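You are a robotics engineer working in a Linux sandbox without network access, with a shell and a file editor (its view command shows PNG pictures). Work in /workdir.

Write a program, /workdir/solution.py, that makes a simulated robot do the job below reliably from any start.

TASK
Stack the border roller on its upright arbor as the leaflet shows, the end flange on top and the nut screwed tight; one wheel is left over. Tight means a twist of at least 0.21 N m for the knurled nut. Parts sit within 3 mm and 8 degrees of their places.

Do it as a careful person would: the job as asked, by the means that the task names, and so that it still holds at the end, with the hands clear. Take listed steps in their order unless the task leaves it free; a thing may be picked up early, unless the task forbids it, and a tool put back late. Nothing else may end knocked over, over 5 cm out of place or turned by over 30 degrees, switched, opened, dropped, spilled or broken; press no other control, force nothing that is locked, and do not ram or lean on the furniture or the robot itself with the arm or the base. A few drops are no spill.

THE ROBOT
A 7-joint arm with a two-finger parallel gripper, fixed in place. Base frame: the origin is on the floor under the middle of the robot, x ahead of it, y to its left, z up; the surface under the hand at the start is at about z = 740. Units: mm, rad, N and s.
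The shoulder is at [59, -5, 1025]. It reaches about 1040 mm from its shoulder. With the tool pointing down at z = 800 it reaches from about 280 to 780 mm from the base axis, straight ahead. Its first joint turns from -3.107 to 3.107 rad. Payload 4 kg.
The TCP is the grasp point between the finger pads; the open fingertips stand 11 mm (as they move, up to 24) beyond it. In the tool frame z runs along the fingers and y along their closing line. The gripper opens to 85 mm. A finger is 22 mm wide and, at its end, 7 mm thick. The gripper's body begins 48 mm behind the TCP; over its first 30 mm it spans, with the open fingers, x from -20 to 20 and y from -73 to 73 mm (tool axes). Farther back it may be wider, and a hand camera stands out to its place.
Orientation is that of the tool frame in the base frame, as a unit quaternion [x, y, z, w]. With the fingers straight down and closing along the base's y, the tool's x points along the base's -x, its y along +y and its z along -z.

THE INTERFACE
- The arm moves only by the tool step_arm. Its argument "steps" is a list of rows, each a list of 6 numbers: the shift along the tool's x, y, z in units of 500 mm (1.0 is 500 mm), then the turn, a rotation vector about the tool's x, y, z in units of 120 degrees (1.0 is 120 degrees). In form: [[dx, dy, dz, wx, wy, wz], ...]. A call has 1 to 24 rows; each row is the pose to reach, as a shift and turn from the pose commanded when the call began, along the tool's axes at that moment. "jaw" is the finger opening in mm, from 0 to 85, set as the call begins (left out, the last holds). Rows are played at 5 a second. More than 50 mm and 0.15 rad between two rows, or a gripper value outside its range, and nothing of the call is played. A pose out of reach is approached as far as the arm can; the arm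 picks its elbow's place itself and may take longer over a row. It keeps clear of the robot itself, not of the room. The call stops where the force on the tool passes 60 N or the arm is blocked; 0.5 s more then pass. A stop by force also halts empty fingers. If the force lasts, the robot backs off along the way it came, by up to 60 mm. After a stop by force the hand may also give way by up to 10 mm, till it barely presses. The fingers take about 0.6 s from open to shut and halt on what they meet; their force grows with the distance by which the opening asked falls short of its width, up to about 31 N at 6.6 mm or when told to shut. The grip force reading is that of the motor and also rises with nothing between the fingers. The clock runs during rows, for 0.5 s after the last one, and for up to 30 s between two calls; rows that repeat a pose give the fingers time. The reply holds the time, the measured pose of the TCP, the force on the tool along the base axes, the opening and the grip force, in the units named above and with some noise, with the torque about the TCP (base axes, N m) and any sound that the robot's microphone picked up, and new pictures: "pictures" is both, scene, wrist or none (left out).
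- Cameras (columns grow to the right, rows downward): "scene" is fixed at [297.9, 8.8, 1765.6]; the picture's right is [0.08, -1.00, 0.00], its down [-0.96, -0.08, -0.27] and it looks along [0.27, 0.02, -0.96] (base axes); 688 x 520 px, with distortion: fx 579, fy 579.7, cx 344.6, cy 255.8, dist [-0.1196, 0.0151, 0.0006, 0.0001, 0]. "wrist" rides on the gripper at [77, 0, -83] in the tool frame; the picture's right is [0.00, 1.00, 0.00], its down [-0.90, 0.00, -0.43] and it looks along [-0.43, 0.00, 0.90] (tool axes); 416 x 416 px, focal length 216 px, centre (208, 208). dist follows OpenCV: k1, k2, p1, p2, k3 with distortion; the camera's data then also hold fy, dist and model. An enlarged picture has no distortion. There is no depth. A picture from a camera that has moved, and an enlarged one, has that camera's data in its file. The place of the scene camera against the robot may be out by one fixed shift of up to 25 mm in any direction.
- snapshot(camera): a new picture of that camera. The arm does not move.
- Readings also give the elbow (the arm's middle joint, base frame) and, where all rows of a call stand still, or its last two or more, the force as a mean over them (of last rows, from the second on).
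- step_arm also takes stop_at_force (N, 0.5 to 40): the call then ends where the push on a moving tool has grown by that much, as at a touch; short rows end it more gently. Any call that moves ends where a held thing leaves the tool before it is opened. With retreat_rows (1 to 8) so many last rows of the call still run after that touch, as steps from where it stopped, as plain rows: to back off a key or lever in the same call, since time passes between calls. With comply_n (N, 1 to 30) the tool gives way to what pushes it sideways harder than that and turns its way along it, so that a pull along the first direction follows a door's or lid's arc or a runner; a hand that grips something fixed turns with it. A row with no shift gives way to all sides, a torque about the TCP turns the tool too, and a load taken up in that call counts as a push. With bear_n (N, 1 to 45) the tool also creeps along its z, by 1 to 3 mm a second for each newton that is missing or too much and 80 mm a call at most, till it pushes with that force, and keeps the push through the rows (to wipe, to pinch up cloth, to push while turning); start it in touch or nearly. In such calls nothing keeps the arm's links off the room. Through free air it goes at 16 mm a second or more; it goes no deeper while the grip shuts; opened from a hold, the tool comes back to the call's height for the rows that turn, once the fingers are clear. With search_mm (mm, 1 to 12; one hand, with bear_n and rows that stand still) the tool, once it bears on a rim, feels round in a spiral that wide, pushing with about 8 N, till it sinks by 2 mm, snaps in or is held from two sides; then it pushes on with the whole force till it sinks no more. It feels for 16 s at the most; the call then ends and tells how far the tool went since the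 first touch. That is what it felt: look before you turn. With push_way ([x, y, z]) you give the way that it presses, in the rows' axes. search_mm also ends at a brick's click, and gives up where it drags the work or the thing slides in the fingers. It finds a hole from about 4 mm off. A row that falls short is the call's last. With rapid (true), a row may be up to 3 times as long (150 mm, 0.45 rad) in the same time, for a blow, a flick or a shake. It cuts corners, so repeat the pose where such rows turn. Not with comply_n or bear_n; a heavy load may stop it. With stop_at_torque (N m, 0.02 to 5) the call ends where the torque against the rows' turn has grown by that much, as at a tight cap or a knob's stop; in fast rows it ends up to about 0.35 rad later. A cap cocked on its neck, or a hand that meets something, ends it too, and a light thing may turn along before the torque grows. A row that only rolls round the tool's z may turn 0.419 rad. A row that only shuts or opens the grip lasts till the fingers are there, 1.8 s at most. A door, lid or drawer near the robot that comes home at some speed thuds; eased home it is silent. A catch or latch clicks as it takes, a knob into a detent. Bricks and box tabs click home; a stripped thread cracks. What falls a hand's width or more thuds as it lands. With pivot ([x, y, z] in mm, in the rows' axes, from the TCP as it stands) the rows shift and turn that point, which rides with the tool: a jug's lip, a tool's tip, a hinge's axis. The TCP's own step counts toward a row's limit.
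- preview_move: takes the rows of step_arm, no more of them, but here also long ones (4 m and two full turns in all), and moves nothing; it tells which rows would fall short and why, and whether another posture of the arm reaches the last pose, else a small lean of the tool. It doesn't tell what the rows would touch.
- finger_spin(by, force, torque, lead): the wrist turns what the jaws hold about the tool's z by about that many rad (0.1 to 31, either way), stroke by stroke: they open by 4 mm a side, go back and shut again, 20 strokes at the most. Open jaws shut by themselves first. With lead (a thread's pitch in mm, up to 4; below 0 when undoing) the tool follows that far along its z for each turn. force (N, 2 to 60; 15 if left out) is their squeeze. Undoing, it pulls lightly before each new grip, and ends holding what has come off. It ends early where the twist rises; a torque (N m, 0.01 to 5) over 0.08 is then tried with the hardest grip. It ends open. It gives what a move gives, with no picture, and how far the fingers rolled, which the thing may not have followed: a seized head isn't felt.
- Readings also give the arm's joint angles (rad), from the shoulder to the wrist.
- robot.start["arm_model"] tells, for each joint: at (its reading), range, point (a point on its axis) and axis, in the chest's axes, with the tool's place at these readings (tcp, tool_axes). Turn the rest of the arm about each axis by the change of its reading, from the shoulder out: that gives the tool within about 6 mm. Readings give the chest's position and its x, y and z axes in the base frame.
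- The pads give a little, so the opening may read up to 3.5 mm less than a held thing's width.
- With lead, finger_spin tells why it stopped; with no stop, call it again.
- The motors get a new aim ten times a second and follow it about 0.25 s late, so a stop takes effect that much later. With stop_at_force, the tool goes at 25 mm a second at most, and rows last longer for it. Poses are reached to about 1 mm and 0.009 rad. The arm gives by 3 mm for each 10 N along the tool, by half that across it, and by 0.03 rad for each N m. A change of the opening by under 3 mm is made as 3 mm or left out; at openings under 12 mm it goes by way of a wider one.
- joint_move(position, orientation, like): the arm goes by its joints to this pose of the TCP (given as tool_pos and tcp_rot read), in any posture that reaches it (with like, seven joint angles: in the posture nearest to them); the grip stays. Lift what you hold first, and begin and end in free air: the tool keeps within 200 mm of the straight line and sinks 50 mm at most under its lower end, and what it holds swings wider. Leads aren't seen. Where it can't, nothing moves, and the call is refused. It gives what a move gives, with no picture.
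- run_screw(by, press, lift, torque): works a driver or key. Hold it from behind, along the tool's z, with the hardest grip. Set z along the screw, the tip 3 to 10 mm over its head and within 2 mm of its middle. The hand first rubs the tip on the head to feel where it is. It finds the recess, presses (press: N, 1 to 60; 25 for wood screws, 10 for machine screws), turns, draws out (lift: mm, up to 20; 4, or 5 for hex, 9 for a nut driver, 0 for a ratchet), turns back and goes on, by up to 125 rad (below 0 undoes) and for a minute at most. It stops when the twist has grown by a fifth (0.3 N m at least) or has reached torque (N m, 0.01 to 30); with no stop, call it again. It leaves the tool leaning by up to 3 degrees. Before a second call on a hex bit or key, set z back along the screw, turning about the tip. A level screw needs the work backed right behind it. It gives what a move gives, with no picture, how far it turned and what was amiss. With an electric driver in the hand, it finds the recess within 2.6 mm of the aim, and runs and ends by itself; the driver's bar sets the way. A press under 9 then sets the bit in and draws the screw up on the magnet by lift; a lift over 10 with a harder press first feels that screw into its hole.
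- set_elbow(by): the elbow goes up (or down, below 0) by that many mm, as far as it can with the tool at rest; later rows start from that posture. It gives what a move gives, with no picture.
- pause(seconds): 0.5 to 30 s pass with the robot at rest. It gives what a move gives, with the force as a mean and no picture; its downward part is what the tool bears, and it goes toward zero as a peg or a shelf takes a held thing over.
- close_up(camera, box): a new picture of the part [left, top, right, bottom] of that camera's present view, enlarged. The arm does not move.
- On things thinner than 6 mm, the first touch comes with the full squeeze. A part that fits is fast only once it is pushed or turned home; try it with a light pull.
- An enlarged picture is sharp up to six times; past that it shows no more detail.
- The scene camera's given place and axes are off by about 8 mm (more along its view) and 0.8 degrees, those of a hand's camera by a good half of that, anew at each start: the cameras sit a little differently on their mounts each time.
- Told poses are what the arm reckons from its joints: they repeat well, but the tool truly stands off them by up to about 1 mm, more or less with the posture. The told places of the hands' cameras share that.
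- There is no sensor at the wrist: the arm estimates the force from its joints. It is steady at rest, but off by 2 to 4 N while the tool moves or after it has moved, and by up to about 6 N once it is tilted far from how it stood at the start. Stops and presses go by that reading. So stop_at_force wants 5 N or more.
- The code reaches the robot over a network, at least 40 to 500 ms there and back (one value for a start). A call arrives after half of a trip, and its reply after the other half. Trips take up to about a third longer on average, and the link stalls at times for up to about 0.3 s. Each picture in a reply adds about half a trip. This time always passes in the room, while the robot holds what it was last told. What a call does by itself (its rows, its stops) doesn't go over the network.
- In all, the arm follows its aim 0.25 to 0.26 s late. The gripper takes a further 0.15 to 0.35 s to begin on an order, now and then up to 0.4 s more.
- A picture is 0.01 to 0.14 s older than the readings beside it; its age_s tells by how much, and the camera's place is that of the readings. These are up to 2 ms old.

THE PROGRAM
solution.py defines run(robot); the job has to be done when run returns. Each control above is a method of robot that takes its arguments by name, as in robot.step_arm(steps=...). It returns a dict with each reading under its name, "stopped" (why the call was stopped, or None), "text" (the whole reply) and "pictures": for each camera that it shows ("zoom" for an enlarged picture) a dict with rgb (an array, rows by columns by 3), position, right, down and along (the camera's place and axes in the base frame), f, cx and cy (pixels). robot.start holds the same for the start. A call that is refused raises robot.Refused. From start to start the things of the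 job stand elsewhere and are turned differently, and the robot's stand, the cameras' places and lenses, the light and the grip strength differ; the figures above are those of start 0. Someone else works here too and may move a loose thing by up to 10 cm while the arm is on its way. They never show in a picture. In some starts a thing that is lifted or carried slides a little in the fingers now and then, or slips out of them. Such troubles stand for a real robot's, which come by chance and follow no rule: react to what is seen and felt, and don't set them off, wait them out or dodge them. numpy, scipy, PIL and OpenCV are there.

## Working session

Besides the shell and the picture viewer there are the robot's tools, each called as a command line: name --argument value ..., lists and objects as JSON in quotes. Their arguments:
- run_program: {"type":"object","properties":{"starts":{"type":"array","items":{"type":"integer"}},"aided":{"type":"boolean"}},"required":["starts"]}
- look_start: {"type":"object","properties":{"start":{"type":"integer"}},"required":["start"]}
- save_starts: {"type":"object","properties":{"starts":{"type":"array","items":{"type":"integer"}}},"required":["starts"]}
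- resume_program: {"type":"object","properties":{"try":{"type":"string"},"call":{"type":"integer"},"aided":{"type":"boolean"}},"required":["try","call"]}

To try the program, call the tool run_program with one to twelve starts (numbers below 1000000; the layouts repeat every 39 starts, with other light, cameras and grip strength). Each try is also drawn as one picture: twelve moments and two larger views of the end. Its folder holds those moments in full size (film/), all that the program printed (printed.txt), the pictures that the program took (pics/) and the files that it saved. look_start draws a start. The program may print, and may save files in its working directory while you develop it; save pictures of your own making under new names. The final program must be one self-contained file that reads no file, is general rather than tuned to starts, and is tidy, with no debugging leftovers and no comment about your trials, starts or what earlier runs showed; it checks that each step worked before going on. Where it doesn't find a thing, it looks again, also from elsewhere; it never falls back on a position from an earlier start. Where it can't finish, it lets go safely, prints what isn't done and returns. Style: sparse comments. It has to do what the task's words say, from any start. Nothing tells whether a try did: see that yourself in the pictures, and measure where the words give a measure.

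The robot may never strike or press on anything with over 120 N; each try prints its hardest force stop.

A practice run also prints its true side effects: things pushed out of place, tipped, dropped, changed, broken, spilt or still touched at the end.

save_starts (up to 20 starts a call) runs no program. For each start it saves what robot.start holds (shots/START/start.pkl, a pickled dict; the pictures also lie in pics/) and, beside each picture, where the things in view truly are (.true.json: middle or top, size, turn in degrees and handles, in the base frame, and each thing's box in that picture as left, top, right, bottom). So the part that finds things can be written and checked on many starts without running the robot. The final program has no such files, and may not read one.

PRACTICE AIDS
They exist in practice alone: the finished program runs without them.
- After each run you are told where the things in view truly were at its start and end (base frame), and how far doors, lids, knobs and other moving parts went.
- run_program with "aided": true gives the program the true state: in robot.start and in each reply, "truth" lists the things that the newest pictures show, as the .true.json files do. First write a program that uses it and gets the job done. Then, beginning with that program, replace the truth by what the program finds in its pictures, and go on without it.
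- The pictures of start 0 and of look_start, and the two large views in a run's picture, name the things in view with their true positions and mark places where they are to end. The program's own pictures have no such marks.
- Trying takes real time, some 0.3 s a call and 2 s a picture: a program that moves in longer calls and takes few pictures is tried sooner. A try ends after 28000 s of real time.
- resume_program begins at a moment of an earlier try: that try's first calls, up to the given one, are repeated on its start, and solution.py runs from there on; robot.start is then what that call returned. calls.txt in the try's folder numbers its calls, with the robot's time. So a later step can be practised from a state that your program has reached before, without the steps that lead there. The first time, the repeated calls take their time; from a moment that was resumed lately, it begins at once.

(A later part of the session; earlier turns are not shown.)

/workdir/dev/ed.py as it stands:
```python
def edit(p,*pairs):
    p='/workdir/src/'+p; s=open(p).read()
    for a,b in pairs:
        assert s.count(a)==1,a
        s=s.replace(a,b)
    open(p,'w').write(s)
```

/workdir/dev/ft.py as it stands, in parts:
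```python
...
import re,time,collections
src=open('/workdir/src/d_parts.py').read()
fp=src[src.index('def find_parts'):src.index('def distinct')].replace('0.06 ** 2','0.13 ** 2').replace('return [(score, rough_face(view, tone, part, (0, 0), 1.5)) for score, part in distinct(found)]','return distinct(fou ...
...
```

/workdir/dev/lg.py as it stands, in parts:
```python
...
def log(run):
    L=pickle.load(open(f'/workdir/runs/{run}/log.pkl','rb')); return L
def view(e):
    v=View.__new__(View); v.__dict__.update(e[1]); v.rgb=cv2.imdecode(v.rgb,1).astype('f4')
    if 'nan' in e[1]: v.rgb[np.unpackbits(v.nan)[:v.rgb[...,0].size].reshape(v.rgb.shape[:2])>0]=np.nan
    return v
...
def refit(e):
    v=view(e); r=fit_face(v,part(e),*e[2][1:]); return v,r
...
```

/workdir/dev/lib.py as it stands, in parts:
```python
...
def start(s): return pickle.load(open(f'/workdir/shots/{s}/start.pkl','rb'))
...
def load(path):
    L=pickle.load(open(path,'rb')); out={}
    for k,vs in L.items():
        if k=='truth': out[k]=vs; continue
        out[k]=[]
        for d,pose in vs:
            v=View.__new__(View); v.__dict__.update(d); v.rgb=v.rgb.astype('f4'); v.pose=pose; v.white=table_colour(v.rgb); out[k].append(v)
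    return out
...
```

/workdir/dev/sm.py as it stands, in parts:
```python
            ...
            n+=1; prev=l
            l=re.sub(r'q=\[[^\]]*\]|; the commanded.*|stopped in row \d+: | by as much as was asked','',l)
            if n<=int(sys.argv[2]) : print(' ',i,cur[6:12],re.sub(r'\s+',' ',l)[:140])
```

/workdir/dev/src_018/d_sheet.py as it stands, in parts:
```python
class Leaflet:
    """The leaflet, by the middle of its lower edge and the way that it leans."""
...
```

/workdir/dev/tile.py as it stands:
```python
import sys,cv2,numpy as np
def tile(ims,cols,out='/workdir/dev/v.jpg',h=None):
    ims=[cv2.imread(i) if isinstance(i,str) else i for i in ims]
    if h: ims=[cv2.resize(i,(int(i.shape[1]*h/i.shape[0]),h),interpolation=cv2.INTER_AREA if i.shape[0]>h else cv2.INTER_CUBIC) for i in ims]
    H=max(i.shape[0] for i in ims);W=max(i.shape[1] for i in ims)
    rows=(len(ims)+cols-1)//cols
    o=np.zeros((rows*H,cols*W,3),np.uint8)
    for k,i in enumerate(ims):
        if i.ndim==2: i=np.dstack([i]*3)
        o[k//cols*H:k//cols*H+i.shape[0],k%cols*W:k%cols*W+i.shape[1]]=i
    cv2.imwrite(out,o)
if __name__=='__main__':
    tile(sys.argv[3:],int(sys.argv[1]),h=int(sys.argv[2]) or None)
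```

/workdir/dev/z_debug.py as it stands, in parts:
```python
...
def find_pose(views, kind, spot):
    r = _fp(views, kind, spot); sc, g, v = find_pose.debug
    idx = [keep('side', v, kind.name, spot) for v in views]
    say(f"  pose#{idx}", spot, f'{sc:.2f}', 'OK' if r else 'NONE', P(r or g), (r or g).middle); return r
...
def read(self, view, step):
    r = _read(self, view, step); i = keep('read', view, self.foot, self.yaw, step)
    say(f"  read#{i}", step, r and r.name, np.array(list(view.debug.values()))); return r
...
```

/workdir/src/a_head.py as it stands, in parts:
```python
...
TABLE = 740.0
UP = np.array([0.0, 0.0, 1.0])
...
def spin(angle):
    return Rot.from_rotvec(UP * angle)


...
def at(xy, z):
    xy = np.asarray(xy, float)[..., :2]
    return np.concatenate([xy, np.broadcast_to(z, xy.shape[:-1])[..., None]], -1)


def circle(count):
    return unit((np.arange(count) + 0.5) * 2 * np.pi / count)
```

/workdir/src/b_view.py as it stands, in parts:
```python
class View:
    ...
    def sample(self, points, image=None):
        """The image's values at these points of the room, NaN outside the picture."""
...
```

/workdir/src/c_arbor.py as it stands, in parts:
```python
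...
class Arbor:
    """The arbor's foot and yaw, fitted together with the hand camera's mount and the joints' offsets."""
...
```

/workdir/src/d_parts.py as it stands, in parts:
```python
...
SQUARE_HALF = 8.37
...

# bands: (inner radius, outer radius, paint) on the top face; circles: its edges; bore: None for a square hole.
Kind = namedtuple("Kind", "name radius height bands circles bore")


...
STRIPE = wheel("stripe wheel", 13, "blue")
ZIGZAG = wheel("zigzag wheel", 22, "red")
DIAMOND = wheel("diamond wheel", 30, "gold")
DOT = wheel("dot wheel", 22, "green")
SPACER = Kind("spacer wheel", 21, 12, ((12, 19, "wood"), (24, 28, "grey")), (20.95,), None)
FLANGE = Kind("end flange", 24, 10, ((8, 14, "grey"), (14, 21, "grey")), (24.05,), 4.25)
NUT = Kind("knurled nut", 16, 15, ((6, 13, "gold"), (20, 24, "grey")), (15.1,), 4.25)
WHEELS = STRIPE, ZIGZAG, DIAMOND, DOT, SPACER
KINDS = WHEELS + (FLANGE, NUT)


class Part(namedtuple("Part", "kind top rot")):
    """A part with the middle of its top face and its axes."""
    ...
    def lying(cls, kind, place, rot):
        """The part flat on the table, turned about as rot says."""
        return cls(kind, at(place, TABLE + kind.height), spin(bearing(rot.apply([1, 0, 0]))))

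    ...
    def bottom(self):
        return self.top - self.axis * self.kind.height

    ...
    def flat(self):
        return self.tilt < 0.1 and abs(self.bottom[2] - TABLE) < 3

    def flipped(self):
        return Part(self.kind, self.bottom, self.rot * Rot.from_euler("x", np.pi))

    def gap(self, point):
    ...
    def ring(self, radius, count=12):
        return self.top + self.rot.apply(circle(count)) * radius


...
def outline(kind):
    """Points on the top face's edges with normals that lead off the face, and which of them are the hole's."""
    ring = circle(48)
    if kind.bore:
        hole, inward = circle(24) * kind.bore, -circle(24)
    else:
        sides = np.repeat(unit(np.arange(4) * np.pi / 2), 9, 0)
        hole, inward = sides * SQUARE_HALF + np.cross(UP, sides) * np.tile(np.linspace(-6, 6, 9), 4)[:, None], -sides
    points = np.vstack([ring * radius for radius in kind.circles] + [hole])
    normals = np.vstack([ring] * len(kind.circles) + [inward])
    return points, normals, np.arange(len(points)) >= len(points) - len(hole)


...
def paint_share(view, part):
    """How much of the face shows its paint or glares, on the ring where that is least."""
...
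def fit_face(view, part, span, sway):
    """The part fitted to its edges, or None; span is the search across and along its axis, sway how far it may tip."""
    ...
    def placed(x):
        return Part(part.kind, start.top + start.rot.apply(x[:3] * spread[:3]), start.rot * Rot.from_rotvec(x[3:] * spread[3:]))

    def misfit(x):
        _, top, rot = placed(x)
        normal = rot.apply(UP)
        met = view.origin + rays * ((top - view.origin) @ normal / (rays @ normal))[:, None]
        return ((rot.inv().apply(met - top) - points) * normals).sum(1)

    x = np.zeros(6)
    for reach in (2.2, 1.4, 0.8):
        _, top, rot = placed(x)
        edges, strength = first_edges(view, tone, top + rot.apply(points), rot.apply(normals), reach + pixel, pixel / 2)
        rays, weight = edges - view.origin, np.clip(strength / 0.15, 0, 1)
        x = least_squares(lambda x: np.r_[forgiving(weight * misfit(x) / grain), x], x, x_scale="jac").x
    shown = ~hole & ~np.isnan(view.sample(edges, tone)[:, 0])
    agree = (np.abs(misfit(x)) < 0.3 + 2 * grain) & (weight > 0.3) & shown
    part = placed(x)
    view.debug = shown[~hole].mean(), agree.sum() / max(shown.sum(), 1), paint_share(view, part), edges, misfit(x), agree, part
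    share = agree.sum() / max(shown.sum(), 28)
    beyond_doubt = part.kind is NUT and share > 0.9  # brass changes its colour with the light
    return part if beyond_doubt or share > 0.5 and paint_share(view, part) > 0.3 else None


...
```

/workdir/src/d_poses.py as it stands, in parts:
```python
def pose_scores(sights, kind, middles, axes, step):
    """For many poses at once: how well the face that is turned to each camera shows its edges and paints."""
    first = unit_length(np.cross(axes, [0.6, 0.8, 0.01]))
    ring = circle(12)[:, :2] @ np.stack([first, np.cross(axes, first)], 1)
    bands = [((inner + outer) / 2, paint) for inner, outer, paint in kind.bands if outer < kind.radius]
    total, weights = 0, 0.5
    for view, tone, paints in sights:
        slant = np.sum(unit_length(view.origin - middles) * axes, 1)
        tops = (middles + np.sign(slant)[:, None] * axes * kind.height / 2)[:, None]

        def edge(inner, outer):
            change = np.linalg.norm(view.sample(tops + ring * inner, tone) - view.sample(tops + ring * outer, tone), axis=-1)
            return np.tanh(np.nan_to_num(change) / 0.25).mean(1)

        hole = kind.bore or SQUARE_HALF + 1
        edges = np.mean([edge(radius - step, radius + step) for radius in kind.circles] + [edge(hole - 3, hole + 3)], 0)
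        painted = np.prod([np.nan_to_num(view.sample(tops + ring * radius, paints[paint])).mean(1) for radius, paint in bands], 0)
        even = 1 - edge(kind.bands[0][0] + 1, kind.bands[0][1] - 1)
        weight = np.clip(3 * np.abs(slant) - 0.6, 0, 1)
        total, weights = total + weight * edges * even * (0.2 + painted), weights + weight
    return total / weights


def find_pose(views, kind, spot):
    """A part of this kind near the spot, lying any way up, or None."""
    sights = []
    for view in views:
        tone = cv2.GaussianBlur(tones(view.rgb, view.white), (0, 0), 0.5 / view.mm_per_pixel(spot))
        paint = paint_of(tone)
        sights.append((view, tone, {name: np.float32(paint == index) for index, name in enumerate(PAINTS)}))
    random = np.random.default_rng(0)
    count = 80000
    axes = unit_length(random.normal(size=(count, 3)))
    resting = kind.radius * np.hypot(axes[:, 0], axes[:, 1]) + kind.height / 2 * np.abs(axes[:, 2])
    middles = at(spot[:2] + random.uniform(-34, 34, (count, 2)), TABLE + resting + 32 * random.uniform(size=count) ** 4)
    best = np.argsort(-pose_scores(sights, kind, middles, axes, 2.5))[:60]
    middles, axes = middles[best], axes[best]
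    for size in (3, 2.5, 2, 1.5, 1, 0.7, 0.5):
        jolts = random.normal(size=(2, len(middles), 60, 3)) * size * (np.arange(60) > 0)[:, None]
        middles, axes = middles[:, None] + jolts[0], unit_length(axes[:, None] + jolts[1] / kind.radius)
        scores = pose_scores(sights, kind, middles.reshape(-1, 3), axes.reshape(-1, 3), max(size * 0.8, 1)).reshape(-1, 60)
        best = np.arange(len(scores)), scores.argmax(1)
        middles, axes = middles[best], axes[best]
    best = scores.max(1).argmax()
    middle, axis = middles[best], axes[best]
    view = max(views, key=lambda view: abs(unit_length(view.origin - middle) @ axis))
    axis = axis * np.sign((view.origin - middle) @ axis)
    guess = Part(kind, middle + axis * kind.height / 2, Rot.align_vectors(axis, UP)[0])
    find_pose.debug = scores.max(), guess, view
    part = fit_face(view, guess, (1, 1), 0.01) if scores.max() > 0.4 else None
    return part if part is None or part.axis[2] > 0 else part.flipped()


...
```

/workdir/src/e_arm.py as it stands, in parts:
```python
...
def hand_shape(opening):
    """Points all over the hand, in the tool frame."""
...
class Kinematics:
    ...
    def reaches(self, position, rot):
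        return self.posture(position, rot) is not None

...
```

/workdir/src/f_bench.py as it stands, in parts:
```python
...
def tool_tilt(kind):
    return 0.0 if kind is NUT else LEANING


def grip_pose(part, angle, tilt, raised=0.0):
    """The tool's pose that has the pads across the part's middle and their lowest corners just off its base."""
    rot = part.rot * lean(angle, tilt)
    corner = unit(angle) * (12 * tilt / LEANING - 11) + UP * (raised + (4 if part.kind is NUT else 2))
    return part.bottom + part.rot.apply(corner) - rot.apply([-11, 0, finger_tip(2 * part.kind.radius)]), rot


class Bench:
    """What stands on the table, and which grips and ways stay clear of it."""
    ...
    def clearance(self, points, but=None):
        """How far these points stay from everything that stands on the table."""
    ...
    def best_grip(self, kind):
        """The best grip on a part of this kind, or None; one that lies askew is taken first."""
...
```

View /workdir/dev/v.jpg

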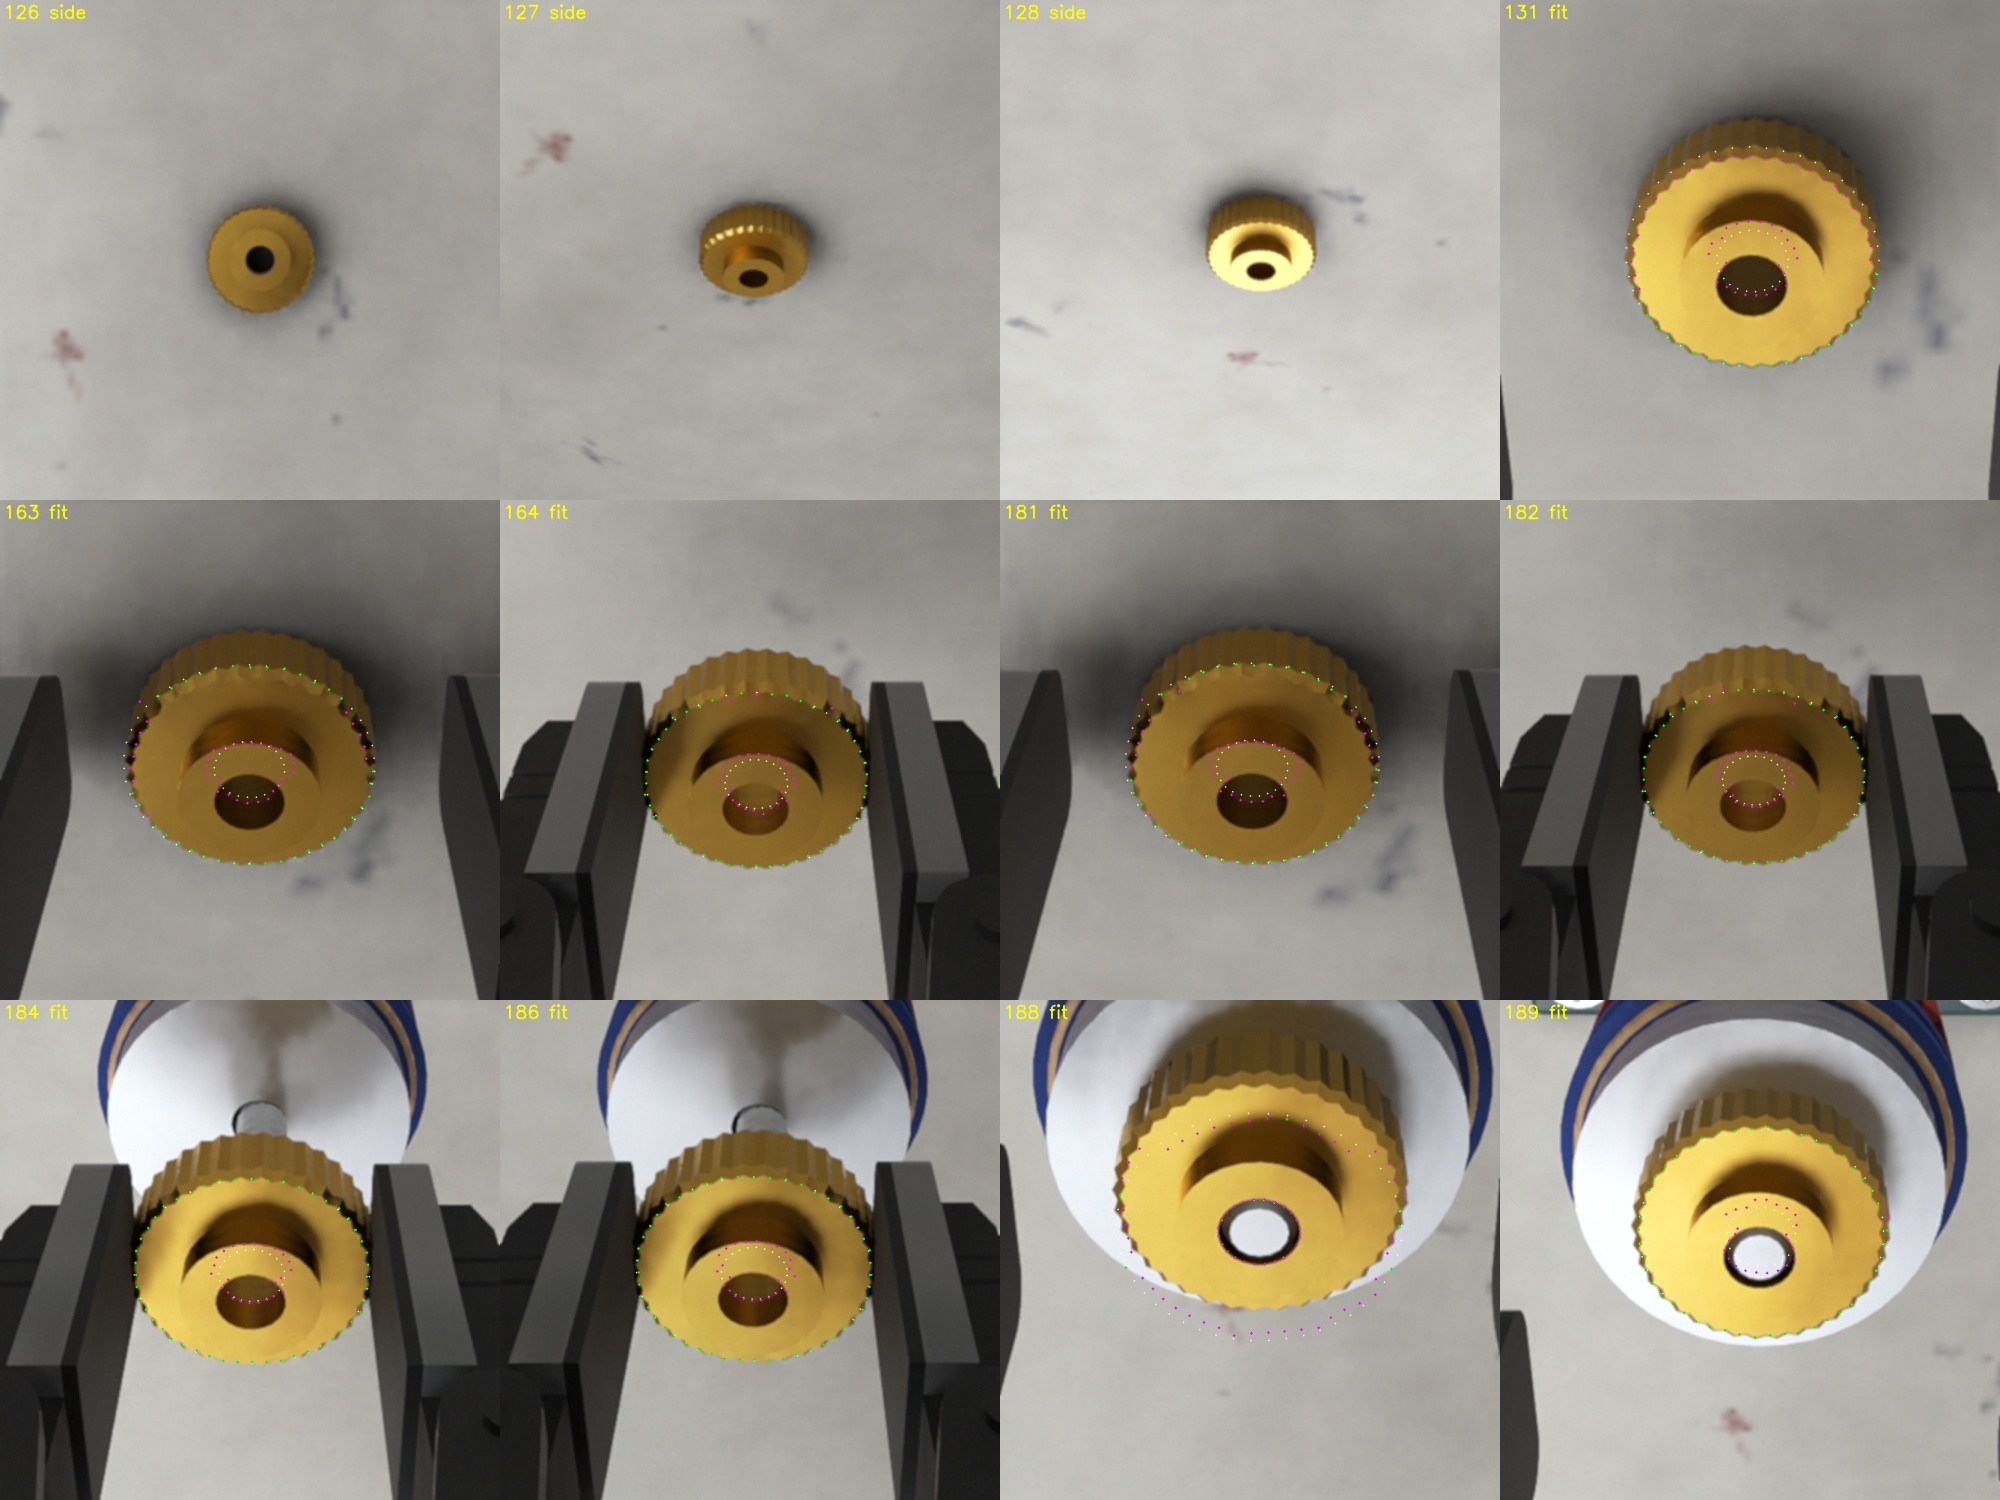

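```bash
cd /workdir; sed -n '214,232p' runs/024_start20/trace.txt | sed 's/; the commanded.*//' | cut -c1-150; grep "arbor \[\|leaflet#" runs/024_start27/trace.txt | cut -c1-120; sed -n '338,341p' runs/024_start27/trace.txt | cut -c1-150; grep "parts \[" runs/024_start27/trace.txt | tail -1; sed -n '388,404p' runs/024_start25/trace.txt | sed 's/q=\[[^]]*\]//; s/; the commanded.*//' | grep -v "swing to" | cut -c1-150; cat dev/z_scatter.py
```

```text
  t=256.0 [ 271.2 -336.6  802.8] w=72.4 F=[-0.8 -0.9 -1. ] q=[-0.41  0.83 -0.04  2.11 -1.92 -0.95  0.24] 
  fit#58 OK diamon [ 265.98 -342.05  770.  ] yaw -41.1 tilt 0.3 moved [-0.88  0.43  0.  ] [1. 1. 1.]
  t=258.9 [ 269.6 -336.   762.4] w=72.4 F=[-0.1 -0.5 -1.1] q=[-0.4   0.94 -0.01  2.11 -1.85 -0.9   0.13] 
  fit#59 OK diamon [ 265.78 -342.09  770.  ] yaw -41.3 tilt 0.5 moved [-0.2  -0.04 -0.  ] [1. 1. 1.]
  t=261.1 [ 269.8 -335.9  762.9] w=55.6 F=[-0.6 -0.6 -0.7] q=[-0.4   0.94 -0.01  2.11 -1.85 -0.9   0.13] 
  t=262.3 [ 269.6 -336.   808.4] w=55.6 F=[ 0.  -0.6 -2.4] q=[-0.41  0.81 -0.03  2.12 -1.93 -0.95  0.25] 
> thread diamond wheel 87.0
> bring_near
  t=263.8 [ 291.4 -397.1  808.3] w=55.6 F=[-0.2 -0.3 -1.3] q=[-0.51  0.84 -0.01  1.97 -1.91 -0.95  0.41] 
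  fit#60 OK diamon [ 287.48 -402.66  815.33] yaw -41.6 tilt 0.8 moved [ 0.09  0.65 -0.07] [1.   0.99 1.  ]
  t=266.1 [ 291.8 -396.8  931.7] w=55.6 F=[-0.9 -0.6 -2.3] q=[-0.55  0.56 -0.06  1.92 -2.08 -1.11  0.74] 
  swing to [-1.26  0.47  0.11  1.81  1.74 -0.58 -1.32] 113
  swing to [-0.9   0.52  0.03  1.87 -0.17 -0.84 -0.29] 57
  t=272.7 [ 468.7 -608.1 1169.8] w=39.6 F=[-1.6  1.7 -1.3] q=[-0.9   0.52  0.03  1.86 -0.18 -0.84 -0.27] the held thing left the tool
  REFUSED
  REFUSED
< LOST in thread
> free_hand
  t=273.6 [ 468.8 -608.  1170.2] w=0.0 F=[-1.6  1.7 -1.2] q=[-0.9   0.52  0.03  1.86 -0.18 -0.84 -0.27] 
  leaflet#1 0.7255476 (array([872.56,  36.08, 740.  ]), np.float64(16.18224021902359))
  arbor [700.16  -0.61 740.16] -0.07883947595464273 [ 0.08 -2.04 -8.62  0.   -0.    0.  ] [ 0.   -0.02  0.06 -0.02  0.03
  t=361.7 [693.   -0.5 974.5] w=72.4 F=[-1.4  0.2  0.7] q=[-0.07  0.45 -0.06  1.96  0.08 -0.16 -0.04] 
> stack end flange
> fetch end flange
> survey
  parts ['knurle [543.23 -79.49 755.  ] yaw 0.0 tilt 0.0', 'end fl [765.76 -42.28 750.  ] yaw 0.0 tilt 0.0', 'dot wh [660.57 225.79 762.  ] yaw 5.0 tilt 0.0']
  t=484.6 [732.9 110.2 933.6] w=64.5 F=[-1.2  2.9  0.8]  
  t=485.8 [732.7 110.1 894.8] w=64.5 F=[-1.3  4.  -0.8]  
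> glance
  find#95 [('end', 1.0, 738, 106)]
  t=488.2 [731.1 110.  803.9] w=64.5 F=[-2.1  3.1  1.4]  
  fit#96 OK end fl [740.08 104.79 750.  ] yaw 0.0 tilt 0.2 moved [ 1.6  -0.81  0.  ] [1. 1. 1.]
  t=491.4 [733.2 109.1 764.1] w=64.5 F=[-2.3  4.  -0.9]  
  fit#97 OK end fl [739.79 104.85 750.  ] yaw 0.0 tilt 0.4 moved [-0.29  0.06 -0.  ] [1. 1. 1.]
  t=493.8 [733.  109.  764.3] w=44.3 F=[-2.3  3.7 -0.6]  
  t=495.0 [732.3 107.9 809.1] w=44.3 F=[-1.9  2.1 -1.8]  
> thread end flange 164.0
> bring_near
  fit#98 FAIL end fl [735.31 108.62 792.92] yaw 1.7 tilt 21.8 moved [-3.75  4.86 -1.87] [1.   0.31 1.  ]
  fit#99 FAIL end fl [751.57 118.3  801.8 ] yaw -0.4 tilt 9.2 moved [12.52 14.55  7.01] [1.   0.33 1.  ]
< LOST in thread
> free_hand
  t=497.3 [732.6 109.4 809.2] w=0.0 F=[-2.5  3.1 -2.2]  stopped in row 1: the held thing left the tool


def scatter(job, seed):
    rng = np.random.default_rng(seed)
    arm, bench = job.arm, job.bench
    job.find_arbor(); job.to_do = job.read_leaflet() + [FLANGE, NUT]; job.gauge_arbor(); job.survey()
    todo = [p for p in bench.parts if p.kind is not DOT]
    rng.shuffle(idx := np.arange(len(todo)))
    modes = ['edge', 'plate', 'edge', 'part', 'edge', 'plate']
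    placed = []; sides = [1, -1, 0]
    for i, mode in zip(idx, modes):
        p = min(bench.parts, key=lambda q: q.gap(todo[i].top))
        grip = bench.plan_grip(p, LEANING)
        try:
            if not (grip and job.grasp(grip)): continue
            part = job.in_hand(); r = part.kind.radius; pos, rot = arm.pose
            if mode == 'edge':
                for _ in range(30):
                    new = lean(bearing(pos) + rng.uniform(-2.2, 2.2), -np.radians(40))
                    turn = new * rot.inv(); mid = at(part.middle, TABLE + r + 1); goal = mid + turn.apply(pos - part.middle)
                    if all(arm.kinematics.reaches(goal + UP * h, new) for h in (0, 70)) and bench.clearance(goal + new.apply(hand_shape(2 * r + 16))) > 5: break
                else: job.set_down(); continue
                if not job.travel(goal + UP * 70, new): job.set_down(); continue
                job.go(goal, stride=5, stop_at_force=8)
            else:
                a = bench.arbor
                if mode == 'plate':
                    side = sides.pop(0)
                    local = [rng.uniform(-25, 25), side * (64 + rng.uniform(0.2, 0.6) * r)] if side else [-39 - 0.75 * r, rng.uniform(-40, 40)]
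                    mid = a.foot + spin(a.yaw).apply([*local, 22 + part.kind.height / 2]); az = a.yaw + (side * 0.0 if side else 0)
                else:
                    o = [q for q in bench.parts if q.kind is DOT][0]
                    mid = o.top + unit(rng.uniform(0, 6.28)) * rng.uniform(22, 36) + UP * (5 + part.kind.height / 2); az = bearing(mid)
                for extra in (0, 0.5, -0.5, 1.0, -1.0, 1.5, -1.5):
                    new = lean(az + extra, LEANING); turn = new * rot.inv(); goal = mid + turn.apply(pos - part.middle)
                    if all(arm.kinematics.reaches(goal + UP * h, new) for h in (0, 100)) and bench.clearance(goal + new.apply(hand_shape(2 * r + 16))) > 3: break
                else: job.set_down(); continue
                if not job.travel(goal + UP * 40, new): job.set_down(); continue
                job.go(goal, stride=5, stop_at_force=8)
            q = job.carried(); job.let_go(); job.go(arm.aim[0] + UP * 100)
            bench.parts.append(q); placed.append((mode, q))
        except Lost:
            job.free_hand(); job.rise_to(150)
    return placed


def work(job):
    seed = int(abs(job.robot.start['tool_pos'][1]) * 10)
    placed = scatter(job, seed)
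    say('SCATTERED', [(m, q.kind.name[:3], *q.middle.round()) for m, q in placed])
    job.bench.parts = [p for p in job.bench.parts if all(p is not q for _, q in placed)]
    job.survey()
    while job.to_do[0] is not NUT:
        job.stack(job.to_do[0])
        job.bench.stack_top += job.to_do.pop(0).height
    job.stack(NUT)
    job.screw_nut()
Job.work = work
```

View /workdir/runs/024_start27/film.png

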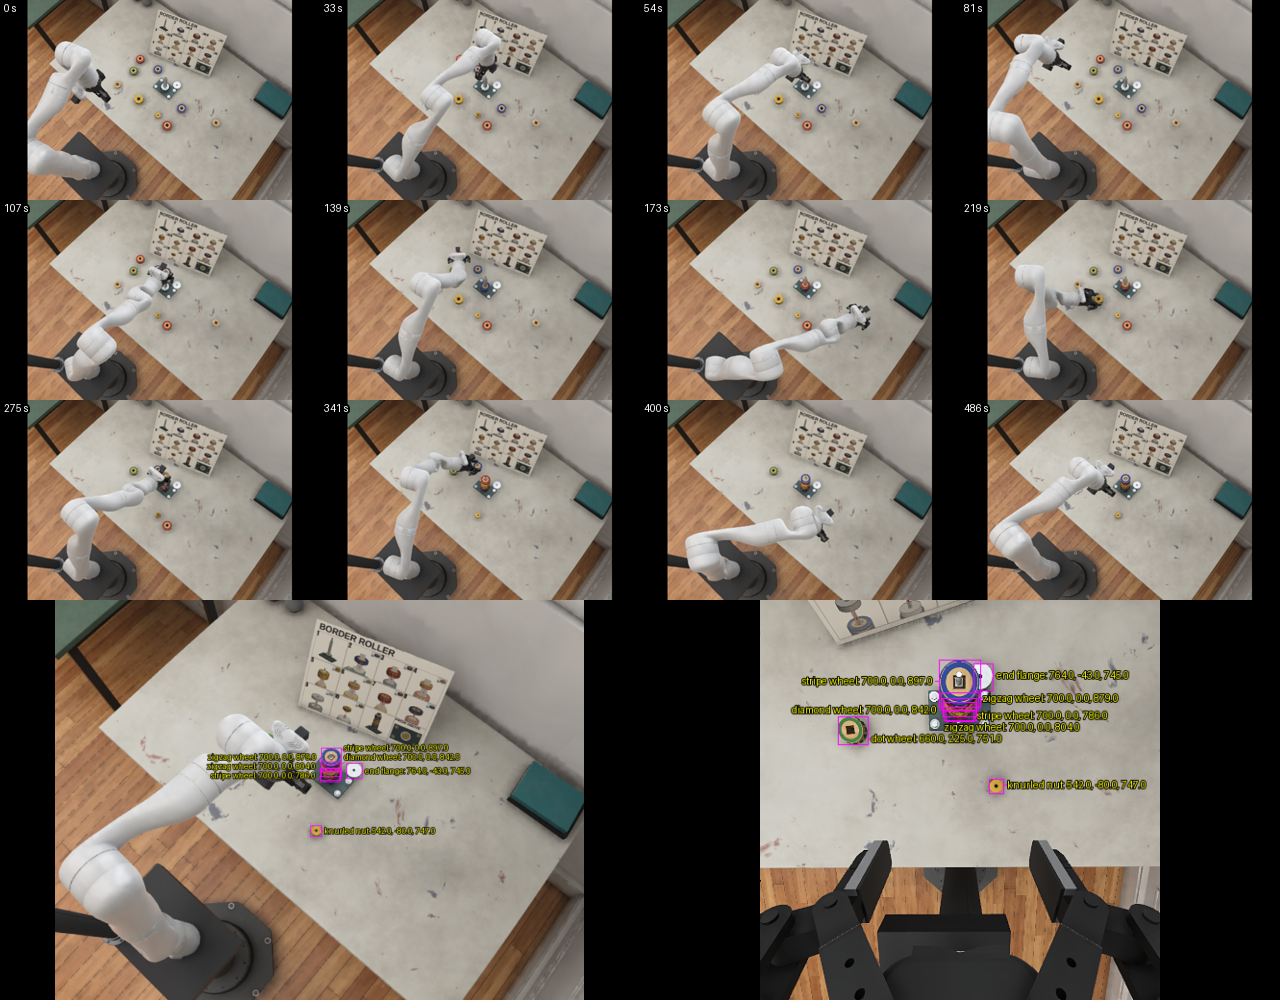

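```bash
cd /workdir/dev; ls ../shots | wc -l; python - <<'E'
from lib import *
T=json.load(open('/workdir/shots/27/pics/000_scene.true.json'))
print([(t['name'],t['centre']) for t in T['things']][:3], T['things'][0].keys())
K=Kinematics(start(27)); b=Bench(K); b.arbor=Arbor(700,0,0); b.leaflet=Leaflet(872.56,36.08,np.radians(16.18)); b.stack_top=164
p=Part.lying(FLANGE,np.array([764.5,-42.5,0]),spin(0)); b.parts=[p]
for tilt in (-25,-10,0,10,15,25,35,50,60):
    out=[]
    for a in range(0,360,6):
        best=None
        for raised in (0,4):
            pos,rot=grip_pose(p,np.radians(a),np.radians(tilt),raised)
            for spare in (16,8):
                hand=pos+rot.apply(np.vstack([hand_shape(48+s)[::2] for s in (0,spare)]))
                room=b.clearance(hand,but=p)
                if room>0 and hand[:,2].min()>741 and best is None: best=(a,raised,spare,round(float(room),1),int(K.reaches(pos,rot)),int(K.reaches(pos+UP*130,rot)),int(K.reaches(pos+UP*200,rot)))
        if best: out.append(best)
    print(tilt,out)
E
```

```text
40
[('stripe wheel', [667.0, -159.0, 746.0]), ('zigzag wheel', [749.0, 249.0, 751.0]), ('spacer wheel', [729.0, -370.0, 746.0])] dict_keys(['name', 'centre', 'size', 'yaw', 'tilt', 'foot_top_z', 'box'])
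-25 []
-10 [(0, 4, 16, 9.3, 0, 0, 0), (6, 4, 16, 8.7, 0, 0, 0), (12, 4, 16, 4.9, 0, 0, 0), (18, 4, 16, 1.3, 0, 0, 0), (24, 4, 16, 0.6, 0, 0, 0), (324, 4, 16, 2.6, 0, 0, 0), (330, 4, 16, 4.9, 0, 0, 0), (336, 4, 16, 4.9, 0, 0, 0), (342, 4, 16, 4.9, 0, 0, 0), (348, 4, 16, 7.1, 0, 0, 0), (354, 4, 16, 8.5, 0, 0, 0)]
0 [(6, 0, 16, 3.7, 1, 0, 0), (12, 0, 16, 5.4, 1, 0, 0), (192, 4, 16, 3.2, 1, 0, 0)]
10 [(192, 0, 16, 4.0, 0, 0, 0), (198, 0, 16, 4.7, 0, 0, 0), (204, 0, 16, 1.0, 0, 0, 0)]
15 [(192, 0, 16, 4.0, 0, 0, 0), (198, 0, 16, 6.5, 0, 0, 0), (204, 0, 16, 4.4, 0, 0, 0)]
25 [(186, 0, 16, 0.8, 0, 0, 0), (192, 0, 16, 4.8, 0, 0, 0), (198, 0, 16, 8.7, 0, 0, 0), (204, 0, 16, 6.1, 0, 0, 0), (210, 0, 16, 2.6, 0, 0, 0)]
35 [(138, 4, 16, 2.2, 0, 0, 0), (144, 4, 16, 2.6, 0, 0, 0), (150, 0, 16, 2.4, 0, 0, 0), (156, 0, 16, 4.3, 0, 0, 0), (162, 0, 16, 6.6, 0, 0, 0), (168, 0, 16, 6.6, 0, 0, 0), (174, 0, 16, 7.7, 0, 0, 0), (180, 0, 16, 10.1, 0, 0, 0), (186, 0, 16, 12.4, 0, 0, 0), (192, 0, 16, 12.3, 0, 0, 0), (198, 0, 16, 8.6, 0, 0, 0), (204, 0, 16, 8.0, 0, 0, 0), (210, 0, 16, 4.3, 0, 0, 0), (216, 0, 16, 1.2, 0, 0, 0)]
50 [(132, 4, 16, 1.2, 0, 0, 0), (138, 0, 16, 0.5, 0, 0, 0), (144, 0, 16, 2.7, 0, 0, 0), (150, 0, 16, 2.9, 0, 0, 0), (156, 0, 16, 3.6, 0, 0, 0)]
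60 [(132, 4, 16, 0.2, 0, 0, 0), (138, 0, 16, 0.4, 0, 0, 0), (144, 0, 16, 1.6, 0, 0, 0)]
```

```bash
cd /workdir/dev; cat > mc.py <<'E'
from lib import *
import time
K=Kinematics(start(27))
def chart(ax,lf,kind,top=164):
    b=Bench(K); b.arbor=Arbor(ax,0,0); b.leaflet=Leaflet(ax+lf,0,0); b.stack_top=top
    rows=[]
    for x in range(ax+lf-25,ax-130,-20):
        r=''
        for y in range(0,170,20):
            p=Part.lying(kind,np.array([x,y,0.]),spin(0.3)); b.parts=[p]
            if b.clearance(at(p.ring(kind.radius),745),but=p)<0: r+='#'; continue
            g=b.best_grip(kind)
            r+='X' if g is None else '.' if g.tilt==tool_tilt(kind) else 'r'
        rows.append(r)
    return rows
if __name__=='__main__':
    C=[chart(ax,lf,k) for ax,lf in ((600,200),(650,200),(700,200)) for k in (ZIGZAG,FLANGE,NUT)]
    for r in zip(*C): print('  '.join(r))
E
time python mc.py
```

```text
#########  .........  rrrrrrrrr  #########  .........  rrrrrrrrr  #########  .........  rrrrrrrrr
.........  .........  rrrrrrrrr  .........  .........  rrrrrrrrr  .........  .........  rrrrrrrrr
.........  .........  ....rrrrr  .........  .........  rrrrrrrrr  .........  .........  rrrrrrrrr
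.........  .........  .........  .........  .........  rrrrrrrrr  r........  r........  rrrrrrrrr
rr.......  .r.......  .........  X........  X........  rrrrrrrrr  XX.......  X........  XXrrrrrrr
rrrr.....  rrrr.....  .........  rrrr.....  rrrr.....  .......rr  XX.......  XX.......  XXrrrrrrr
####.....  ####.....  XXX......  ####.....  ####.....  XXX......  ####.....  ####.....  XXXXrrrrr
#####....  #####....  ####.....  #####....  #####....  ####.....  #####....  #####....  ####rrrrr
#####....  #####....  ####.....  #####....  #####....  ####.....  #####....  #####....  ####.....
#####....  #####....  ####r....  #####....  #####....  ####r....  #####....  #####....  ####r....
#####....  #####....  ####r....  #####....  #####....  ####r....  #####....  #####....  ####r....
#####....  #####....  ####.....  #####....  #####....  ####.....  #####....  #####....  ####.....
####.....  .........  rrr......  ####.....  .........  rrr......  ####.....  .........  rrr......
.........  .........  .........  .........  .........  .........  .........  .........  .........
.........  .........  .........  .........  .........  .........  .........  .........  .........
.........  .........  .........  .........  .........  .........  .........  .........  .........
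real	6m34.836s
user	6m26.764s
sys	0m0.146s
```

```bash
cd /workdir; python - <<'E'
import glob,re,numpy as np
pk=[];sl=[]
for d in sorted(glob.glob('runs/02[234]_start*')):
    on=False
    for l in open(d+'/trace.txt'):
        m=re.match(r'  t=([\d.]+) \[([^\]]*)\]',l)
        if m: t=float(m.group(1)); p=np.array(m.group(2).split(),float)
        if l.startswith('> thread'): on=True; zs=[]; t0=t
        elif on and m:
            zs.append(p[2])
        if m and 'left the tool' in l and 'w=0.0 F' not in prev: sl.append((d[5:],round(t-t0,1) if on else 0,round(p[2]-740)))
        if on and l.startswith(('> line_up','< LOST')):
            on=False
            if l.startswith('> line'): pk.append((max(zs)-740,t-t0))
        if m: prev=l
pk=np.array(pk); print(len(pk),np.percentile(pk[:,0],[10,50,75,90,97,100]),np.percentile(pk[:,1],[10,50,75,90,100]).round(1)); print(len(sl),[s[1:] for s in sl]); print(sorted(set(s[0] for s in sl)))
E
```

```text
209 [257.28 261.2  279.8  322.82 391.18 430.9 ] [ 5.1  8.7 11.1 13.1 20.6]
19 [(5.6, 262), (2.3, 254), (0, 69), (3.4, 232), (2.8, 277), (13.0, 271), (9.0, 334), (0, 68), (6.0, 350), (2.4, 150), (2.4, 70), (10.4, 430), (0, 69), (8.8, 304), (6.0, 245), (0.6, 69), (3.4, 186), (5.7, 254), (1.7, 178)]
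['022_start10', '022_start2', '022_start3', '022_start4', '023_start12', '023_start17', '023_start18', '024_start20', '024_start25', '024_start26', '024_start29']
```

```bash
cd /workdir; rm -rf dev/src_024; cp -r src dev/src_024; cd dev; python - <<'E'
from ed import edit
edit('d_parts.py',
('''# bands: (inner radius, outer radius, paint) on the top face; circles: its edges; bore: None for a square hole.
Kind = namedtuple("Kind", "name radius height bands circles bore")
''','''# bands: (inner radius, outer radius, paint) on the top face; circles: its edges; bore: None for a square hole;
# hub: how far the hole's mouth stands above that face.
Kind = namedtuple("Kind", "name radius height bands circles bore hub", defaults=[0])
'''),
('''WHEELS = STRIPE, ZIGZAG, DIAMOND, DOT, SPACER
KINDS = WHEELS + (FLANGE, NUT)
''','''UPTURNED_NUT = NUT._replace(hub=5.5)
KINDS = STRIPE, ZIGZAG, DIAMOND, DOT, SPACER, FLANGE, NUT
OTHER_SIDE = {NUT: UPTURNED_NUT, UPTURNED_NUT: NUT}
'''),
('''        return self.tilt < 0.1 and abs(self.bottom[2] - TABLE) < 3

    def flipped(self):
        return Part(self.kind, self.bottom, self.rot * Rot.from_euler("x", np.pi))
''','''        return self.tilt < 0.1 and abs(self.bottom[2] - TABLE) < 3 and not self.kind.hub

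    def is_a(self, kind):
        return self.kind.name == kind.name

    def flipped(self):
        return Part(OTHER_SIDE.get(self.kind, self.kind), self.bottom, self.rot * Rot.from_euler("x", np.pi))
'''),
('''        return self.top + self.rot.apply(circle(count)) * radius
''','''        return self.top + self.rot.apply(circle(count) * radius - UP * self.kind.hub)
'''),
('''    points = np.vstack([ring * radius for radius in kind.circles] + [hole])
''','''    points = np.vstack([ring * radius - UP * kind.hub for radius in kind.circles] + [hole])
'''),
('''        met = view.origin + rays * ((top - view.origin) @ normal / (rays @ normal))[:, None]
''','''        met = view.origin + rays * (((top - view.origin) @ normal + points[:, 2]) / (rays @ normal))[:, None]
'''),
('''    shown = ~hole & ~np.isnan(view.sample(edges, tone)[:, 0])
    agree = (np.abs(misfit(x)) < 0.3 + 2 * grain) & (weight > 0.3) & shown
    part = placed(x)
    view.debug = shown[~hole].mean(), agree.sum() / max(shown.sum(), 1), paint_share(view, part), edges, misfit(x), agree, part
    share = agree.sum() / max(shown.sum(), 28)
    beyond_doubt = part.kind is NUT and share > 0.9  # brass changes its colour with the light
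    return part if beyond_doubt or share > 0.5 and paint_share(view, part) > 0.3 else None
''','''    shown = ~np.isnan(view.sample(edges, tone)[:, 0])
    agree = (np.abs(misfit(x)) < 0.3 + 2 * grain) & (weight > 0.3) & shown
    part, share = placed(x), agree[~hole].sum() / max(shown[~hole].sum(), 28)
    view.debug = agree[hole].sum() / max(shown[hole].sum(), 1), share, paint_share(view, part), edges, misfit(x), agree, part, shown[hole].sum()
    found = share > 0.5 and paint_share(view, part) > 0.3
    if part.is_a(NUT):  # brass changes its colour with the light; the hole tells which side is up
        found = (found or share > 0.9) and agree[hole].sum() >= 0.5 * shown[hole].sum()
    return part if found else None
'''))
edit('d_poses.py',
('''        tops = (middles + np.sign(slant)[:, None] * axes * kind.height / 2)[:, None]

        def edge(inner, outer):
            change = np.linalg.norm(view.sample(tops + ring * inner, tone) - view.sample(tops + ring * outer, tone), axis=-1)
            return np.tanh(np.nan_to_num(change) / 0.25).mean(1)

        hole = kind.bore or SQUARE_HALF + 1
        edges = np.mean([edge(radius - step, radius + step) for radius in kind.circles] + [edge(hole - 3, hole + 3)], 0)
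        painted = np.prod([np.nan_to_num(view.sample(tops + ring * radius, paints[paint])).mean(1) for radius, paint in bands], 0)
        even = 1 - edge(kind.bands[0][0] + 1, kind.bands[0][1] - 1)
        weight = np.clip(3 * np.abs(slant) - 0.6, 0, 1)
        total, weights = total + weight * edges * even * (0.2 + painted), weights + weight
''','''        mouths = (middles + np.sign(slant)[:, None] * axes * kind.height / 2)[:, None]
        faces = mouths + ((slant < 0)[:, None] * axes * OTHER_SIDE.get(kind, kind).hub)[:, None]

        def edge(centres, inner, outer):
            change = view.sample(centres + ring * inner, tone) - view.sample(centres + ring * outer, tone)
            return np.tanh(np.nan_to_num(np.linalg.norm(change, axis=-1)) / 0.25).mean(1)

        hole = kind.bore or SQUARE_HALF + 1
        edges = [edge(faces, radius - step, radius + step) for radius in kind.circles] + [edge(mouths, hole - 3, hole + 3)]
        painted = [np.nan_to_num(view.sample(faces + ring * radius, paints[paint])).mean(1) for radius, paint in bands]
        even = 1 - (slant > 0 if kind is NUT else 1) * edge(faces, kind.bands[0][0] + 1, kind.bands[0][1] - 1)
        weight = np.clip(3 * np.abs(slant) - 0.6, 0, 1)
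        total, weights = total + weight * np.mean(edges, 0) * even * (0.2 + np.prod(painted, 0)), weights + weight
'''),
('''    axis = axis * np.sign((view.origin - middle) @ axis)
    guess = Part(kind, middle + axis * kind.height / 2, Rot.align_vectors(axis, UP)[0])
''','''    guess = Part(kind, middle + axis * kind.height / 2, Rot.align_vectors(axis, UP)[0])
    if (view.origin - middle) @ axis < 0:
        guess = guess.flipped()
'''))
E
cat > nt.py <<'E'
from lg import *
import re
rows=[]
for d in sorted(glob.glob('/workdir/runs/02[0-4]_start*')):
    run=d.split('/')[-1]; L=log(run); T=open(d+'/trace.txt').read()
    for i,e in enumerate(L):
        if e[0]=='fit' and e[2][0][0]=='knurled nut' and f'fit#{i} OK' in T:
            v,r=refit(e); rows.append((round(v.debug[0],2),int(v.debug[7]),round(v.debug[1],2),run,i))
rows.sort(); rows=[r for r in rows if r[1]>0]; print(len(rows)); print([tuple(map(str,r)) for r in rows[:45]].__repr__().replace("'",'').replace('_start','_'))
E
python nt.py
```

```text
Traceback (most recent call last):
  File "/workdir/dev/nt.py", line 1, in <module>
    from lg import *
  File "/workdir/dev/lg.py", line 1, in <module>
    from lib import *
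  File "/workdir/dev/lib.py", line 4, in <module>
    for f in sorted(glob.glob('/workdir/src/[a-y]_*.py')): exec(compile(open(f).read(),f,'exec'))
                                                           ~~~~^^^^^^^^^^^^^^^^^^^^^^^^^^^^^^^^^^
  File "/workdir/src/a_head.py", line 9, in <module>
    from scipy import ndimage
  File "/workdir/dev/nt.py", line 4, in <module>
    for d in sorted(glob.glob('/workdir/runs/02[0-4]_start*')):
                    ^^^^
NameError: name 'glob' is not defined. Did you forget to import 'glob'?
```

```bash
cd /workdir/dev; mv nt.py nutfits.py; python nutfits.py 2>&1 | tail -5 | cut -c1-1500
```

```text
320
[(0.0, 1, 0.85, 024_28, 111), (0.0, 1, 1.0, 024_25, 135), (0.0, 2, 0.9, 023_13, 113), (0.0, 2, 1.0, 023_14, 139), (0.0, 3, 1.0, 022_11, 116), (0.0, 3, 1.0, 022_3, 164), (0.0, 3, 1.0, 023_15, 119), (0.0, 4, 0.9, 023_14, 140), (0.0, 6, 0.94, 024_26, 184), (0.0, 6, 1.0, 023_12, 131), (0.0, 8, 0.81, 024_22, 105), (0.0, 8, 1.0, 022_11, 117), (0.0, 8, 1.0, 024_21, 105), (0.0, 10, 0.79, 023_12, 132), (0.0, 11, 0.69, 024_29, 200), (0.0, 11, 0.71, 024_29, 198), (0.0, 12, 0.67, 024_29, 193), (0.0, 12, 0.67, 024_29, 199), (0.0, 12, 0.69, 024_29, 196), (0.0, 12, 0.71, 024_29, 195), (0.0, 13, 0.71, 024_29, 197), (0.0, 13, 0.73, 024_29, 192), (0.0, 13, 0.77, 024_29, 194), (0.04, 24, 0.81, 024_29, 162), (0.08, 24, 0.83, 024_29, 180), (0.08, 24, 0.92, 024_29, 191), (0.08, 24, 0.98, 024_29, 189), (0.29, 24, 0.73, 024_29, 181), (0.29, 24, 0.94, 024_29, 164), (0.29, 24, 1.0, 024_29, 187), (0.33, 24, 0.94, 024_29, 182), (0.33, 24, 1.0, 024_29, 183), (0.33, 24, 1.0, 024_29, 184), (0.33, 24, 1.0, 024_29, 185), (0.33, 24, 1.0, 024_29, 186), (0.38, 24, 0.73, 024_29, 163), (0.83, 24, 0.98, 023_18, 117), (0.83, 24, 0.98, 023_19, 122), (0.88, 24, 0.56, 021_1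, 92), (0.88, 24, 0.96, 022_4, 139), (0.88, 24, 1.0, 022_2, 117), (0.88, 24, 1.0, 023_18, 118), (0.92, 24, 0.96, 022_4, 140), (0.92, 24, 0.98, 022_2, 118), (0.92, 24, 0.98, 023_19, 121)]
```

```bash
cd /workdir/dev; python - <<'E'
from ed import edit
edit('d_parts.py',('''        found = (found or share > 0.9) and agree[hole].sum() >= 0.5 * shown[hole].sum()
''','''        found = (found or share > 0.9) and (agree[hole].mean() > 0.55 or np.isnan(view.sample(part.top)[0]))
'''))
E
cat > up.py <<'E'
from lg import *
L=log('024_start29')
for i in (131,162,163,180,181):
    v=view(L[i]); p=part(L[i]); o=[]
    r=fit_face(v,p._replace(kind=UPTURNED_NUT),(6,6),0.02); q=v.debug[6]
    print(i,bool(r),q.top,np.degrees(q.tilt).round(1),np.array(v.debug[:3]), bool(fit_face(v,p,(6,0),0.003)))
for idx in ([126,127,128,129],[142,143,144,145],[175,176,177,178]):
    r=find_pose([view(L[i]) for i in idx],NUT,L[idx[0]][2][1]); print(round(find_pose.debug[0],2), r and (r.kind.hub,r.top,np.degrees(r.tilt).round(1)), np.array(find_pose.debug[2].debug[:3]))
import re
for d in sorted(glob.glob('/workdir/runs/02[01]_start*')):
    run=d.split('/')[-1]; L=log(run)
    for idx,rest in re.findall(r'pose#(\[[^\]]*\]) \[[^\]]*\] (\S+ OK knur.*)',open(d+'/trace.txt').read()):
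        idx=eval(idx); r=find_pose([view(L[i]) for i in idx],NUT,L[idx[0]][2][1]); print(run,idx[0],rest[:70],'->',round(find_pose.debug[0],2), r and (r.kind.hub,r.top,np.degrees(r.tilt).round(1)), np.array(find_pose.debug[2].debug[:3]))
E
python up.py 2>&1 | cut -c1-220
```

```text
131 True [347.18 358.66 752.55] 1.5 [1.   0.94 1.  ] False
162 True [349.46 361.44 758.92] 1.3 [1.   0.69 1.  ] False
163 True [348.43 359.48 755.35] 0.2 [1.   0.75 1.  ] False
180 True [346.97 364.27 757.71] 1.0 [1.   0.67 1.  ] False
181 True [346.21 361.89 754.37] 0.3 [1.   0.81 1.  ] False
0.93 None [0.42 1.   1.  ]
0.93 None [0.38 1.   1.  ]
0.93 None [0.42 1.   1.  ]
021_start1 93 0.50 OK knurle [579.98 126.23 757.1 ] yaw 28.8 tilt 86.4 [576.57 132.8 -> 0.86 None [0.33 0.58 0.89]
021_start1 246 0.67 OK knurle [579.48 127.41 757.29] yaw 31.0 tilt 89.3 [575.68 133.8 -> 0.89 None [0.29 0.62 1.  ]
021_start6 75 0.88 OK knurle [ 648.84 -289.29  758.04] yaw -0.0 tilt 1.1 [ 648.72 -2 -> 0.92 (5.5, array([ 648.76, -290.03,  763.28]), np.float64(9.7)) [0.67 0.81 1.  ]
021_start6 138 0.88 OK knurle [ 648.71 -289.17  758.52] yaw -0.0 tilt 1.8 [ 648.63 -2 -> 0.92 (5.5, array([ 648.66, -289.7 ,  761.99]), np.float64(11.3)) [0.83 0.67 1.  ]
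021_start6 206 0.85 OK knurle [ 648.88 -289.09  759.22] yaw 0.0 tilt 0.3 [ 648.91 -28 -> 0.92 (5.5, array([ 648.77, -289.75,  763.14]), np.float64(10.1)) [0.75 0.83 1.  ]
```

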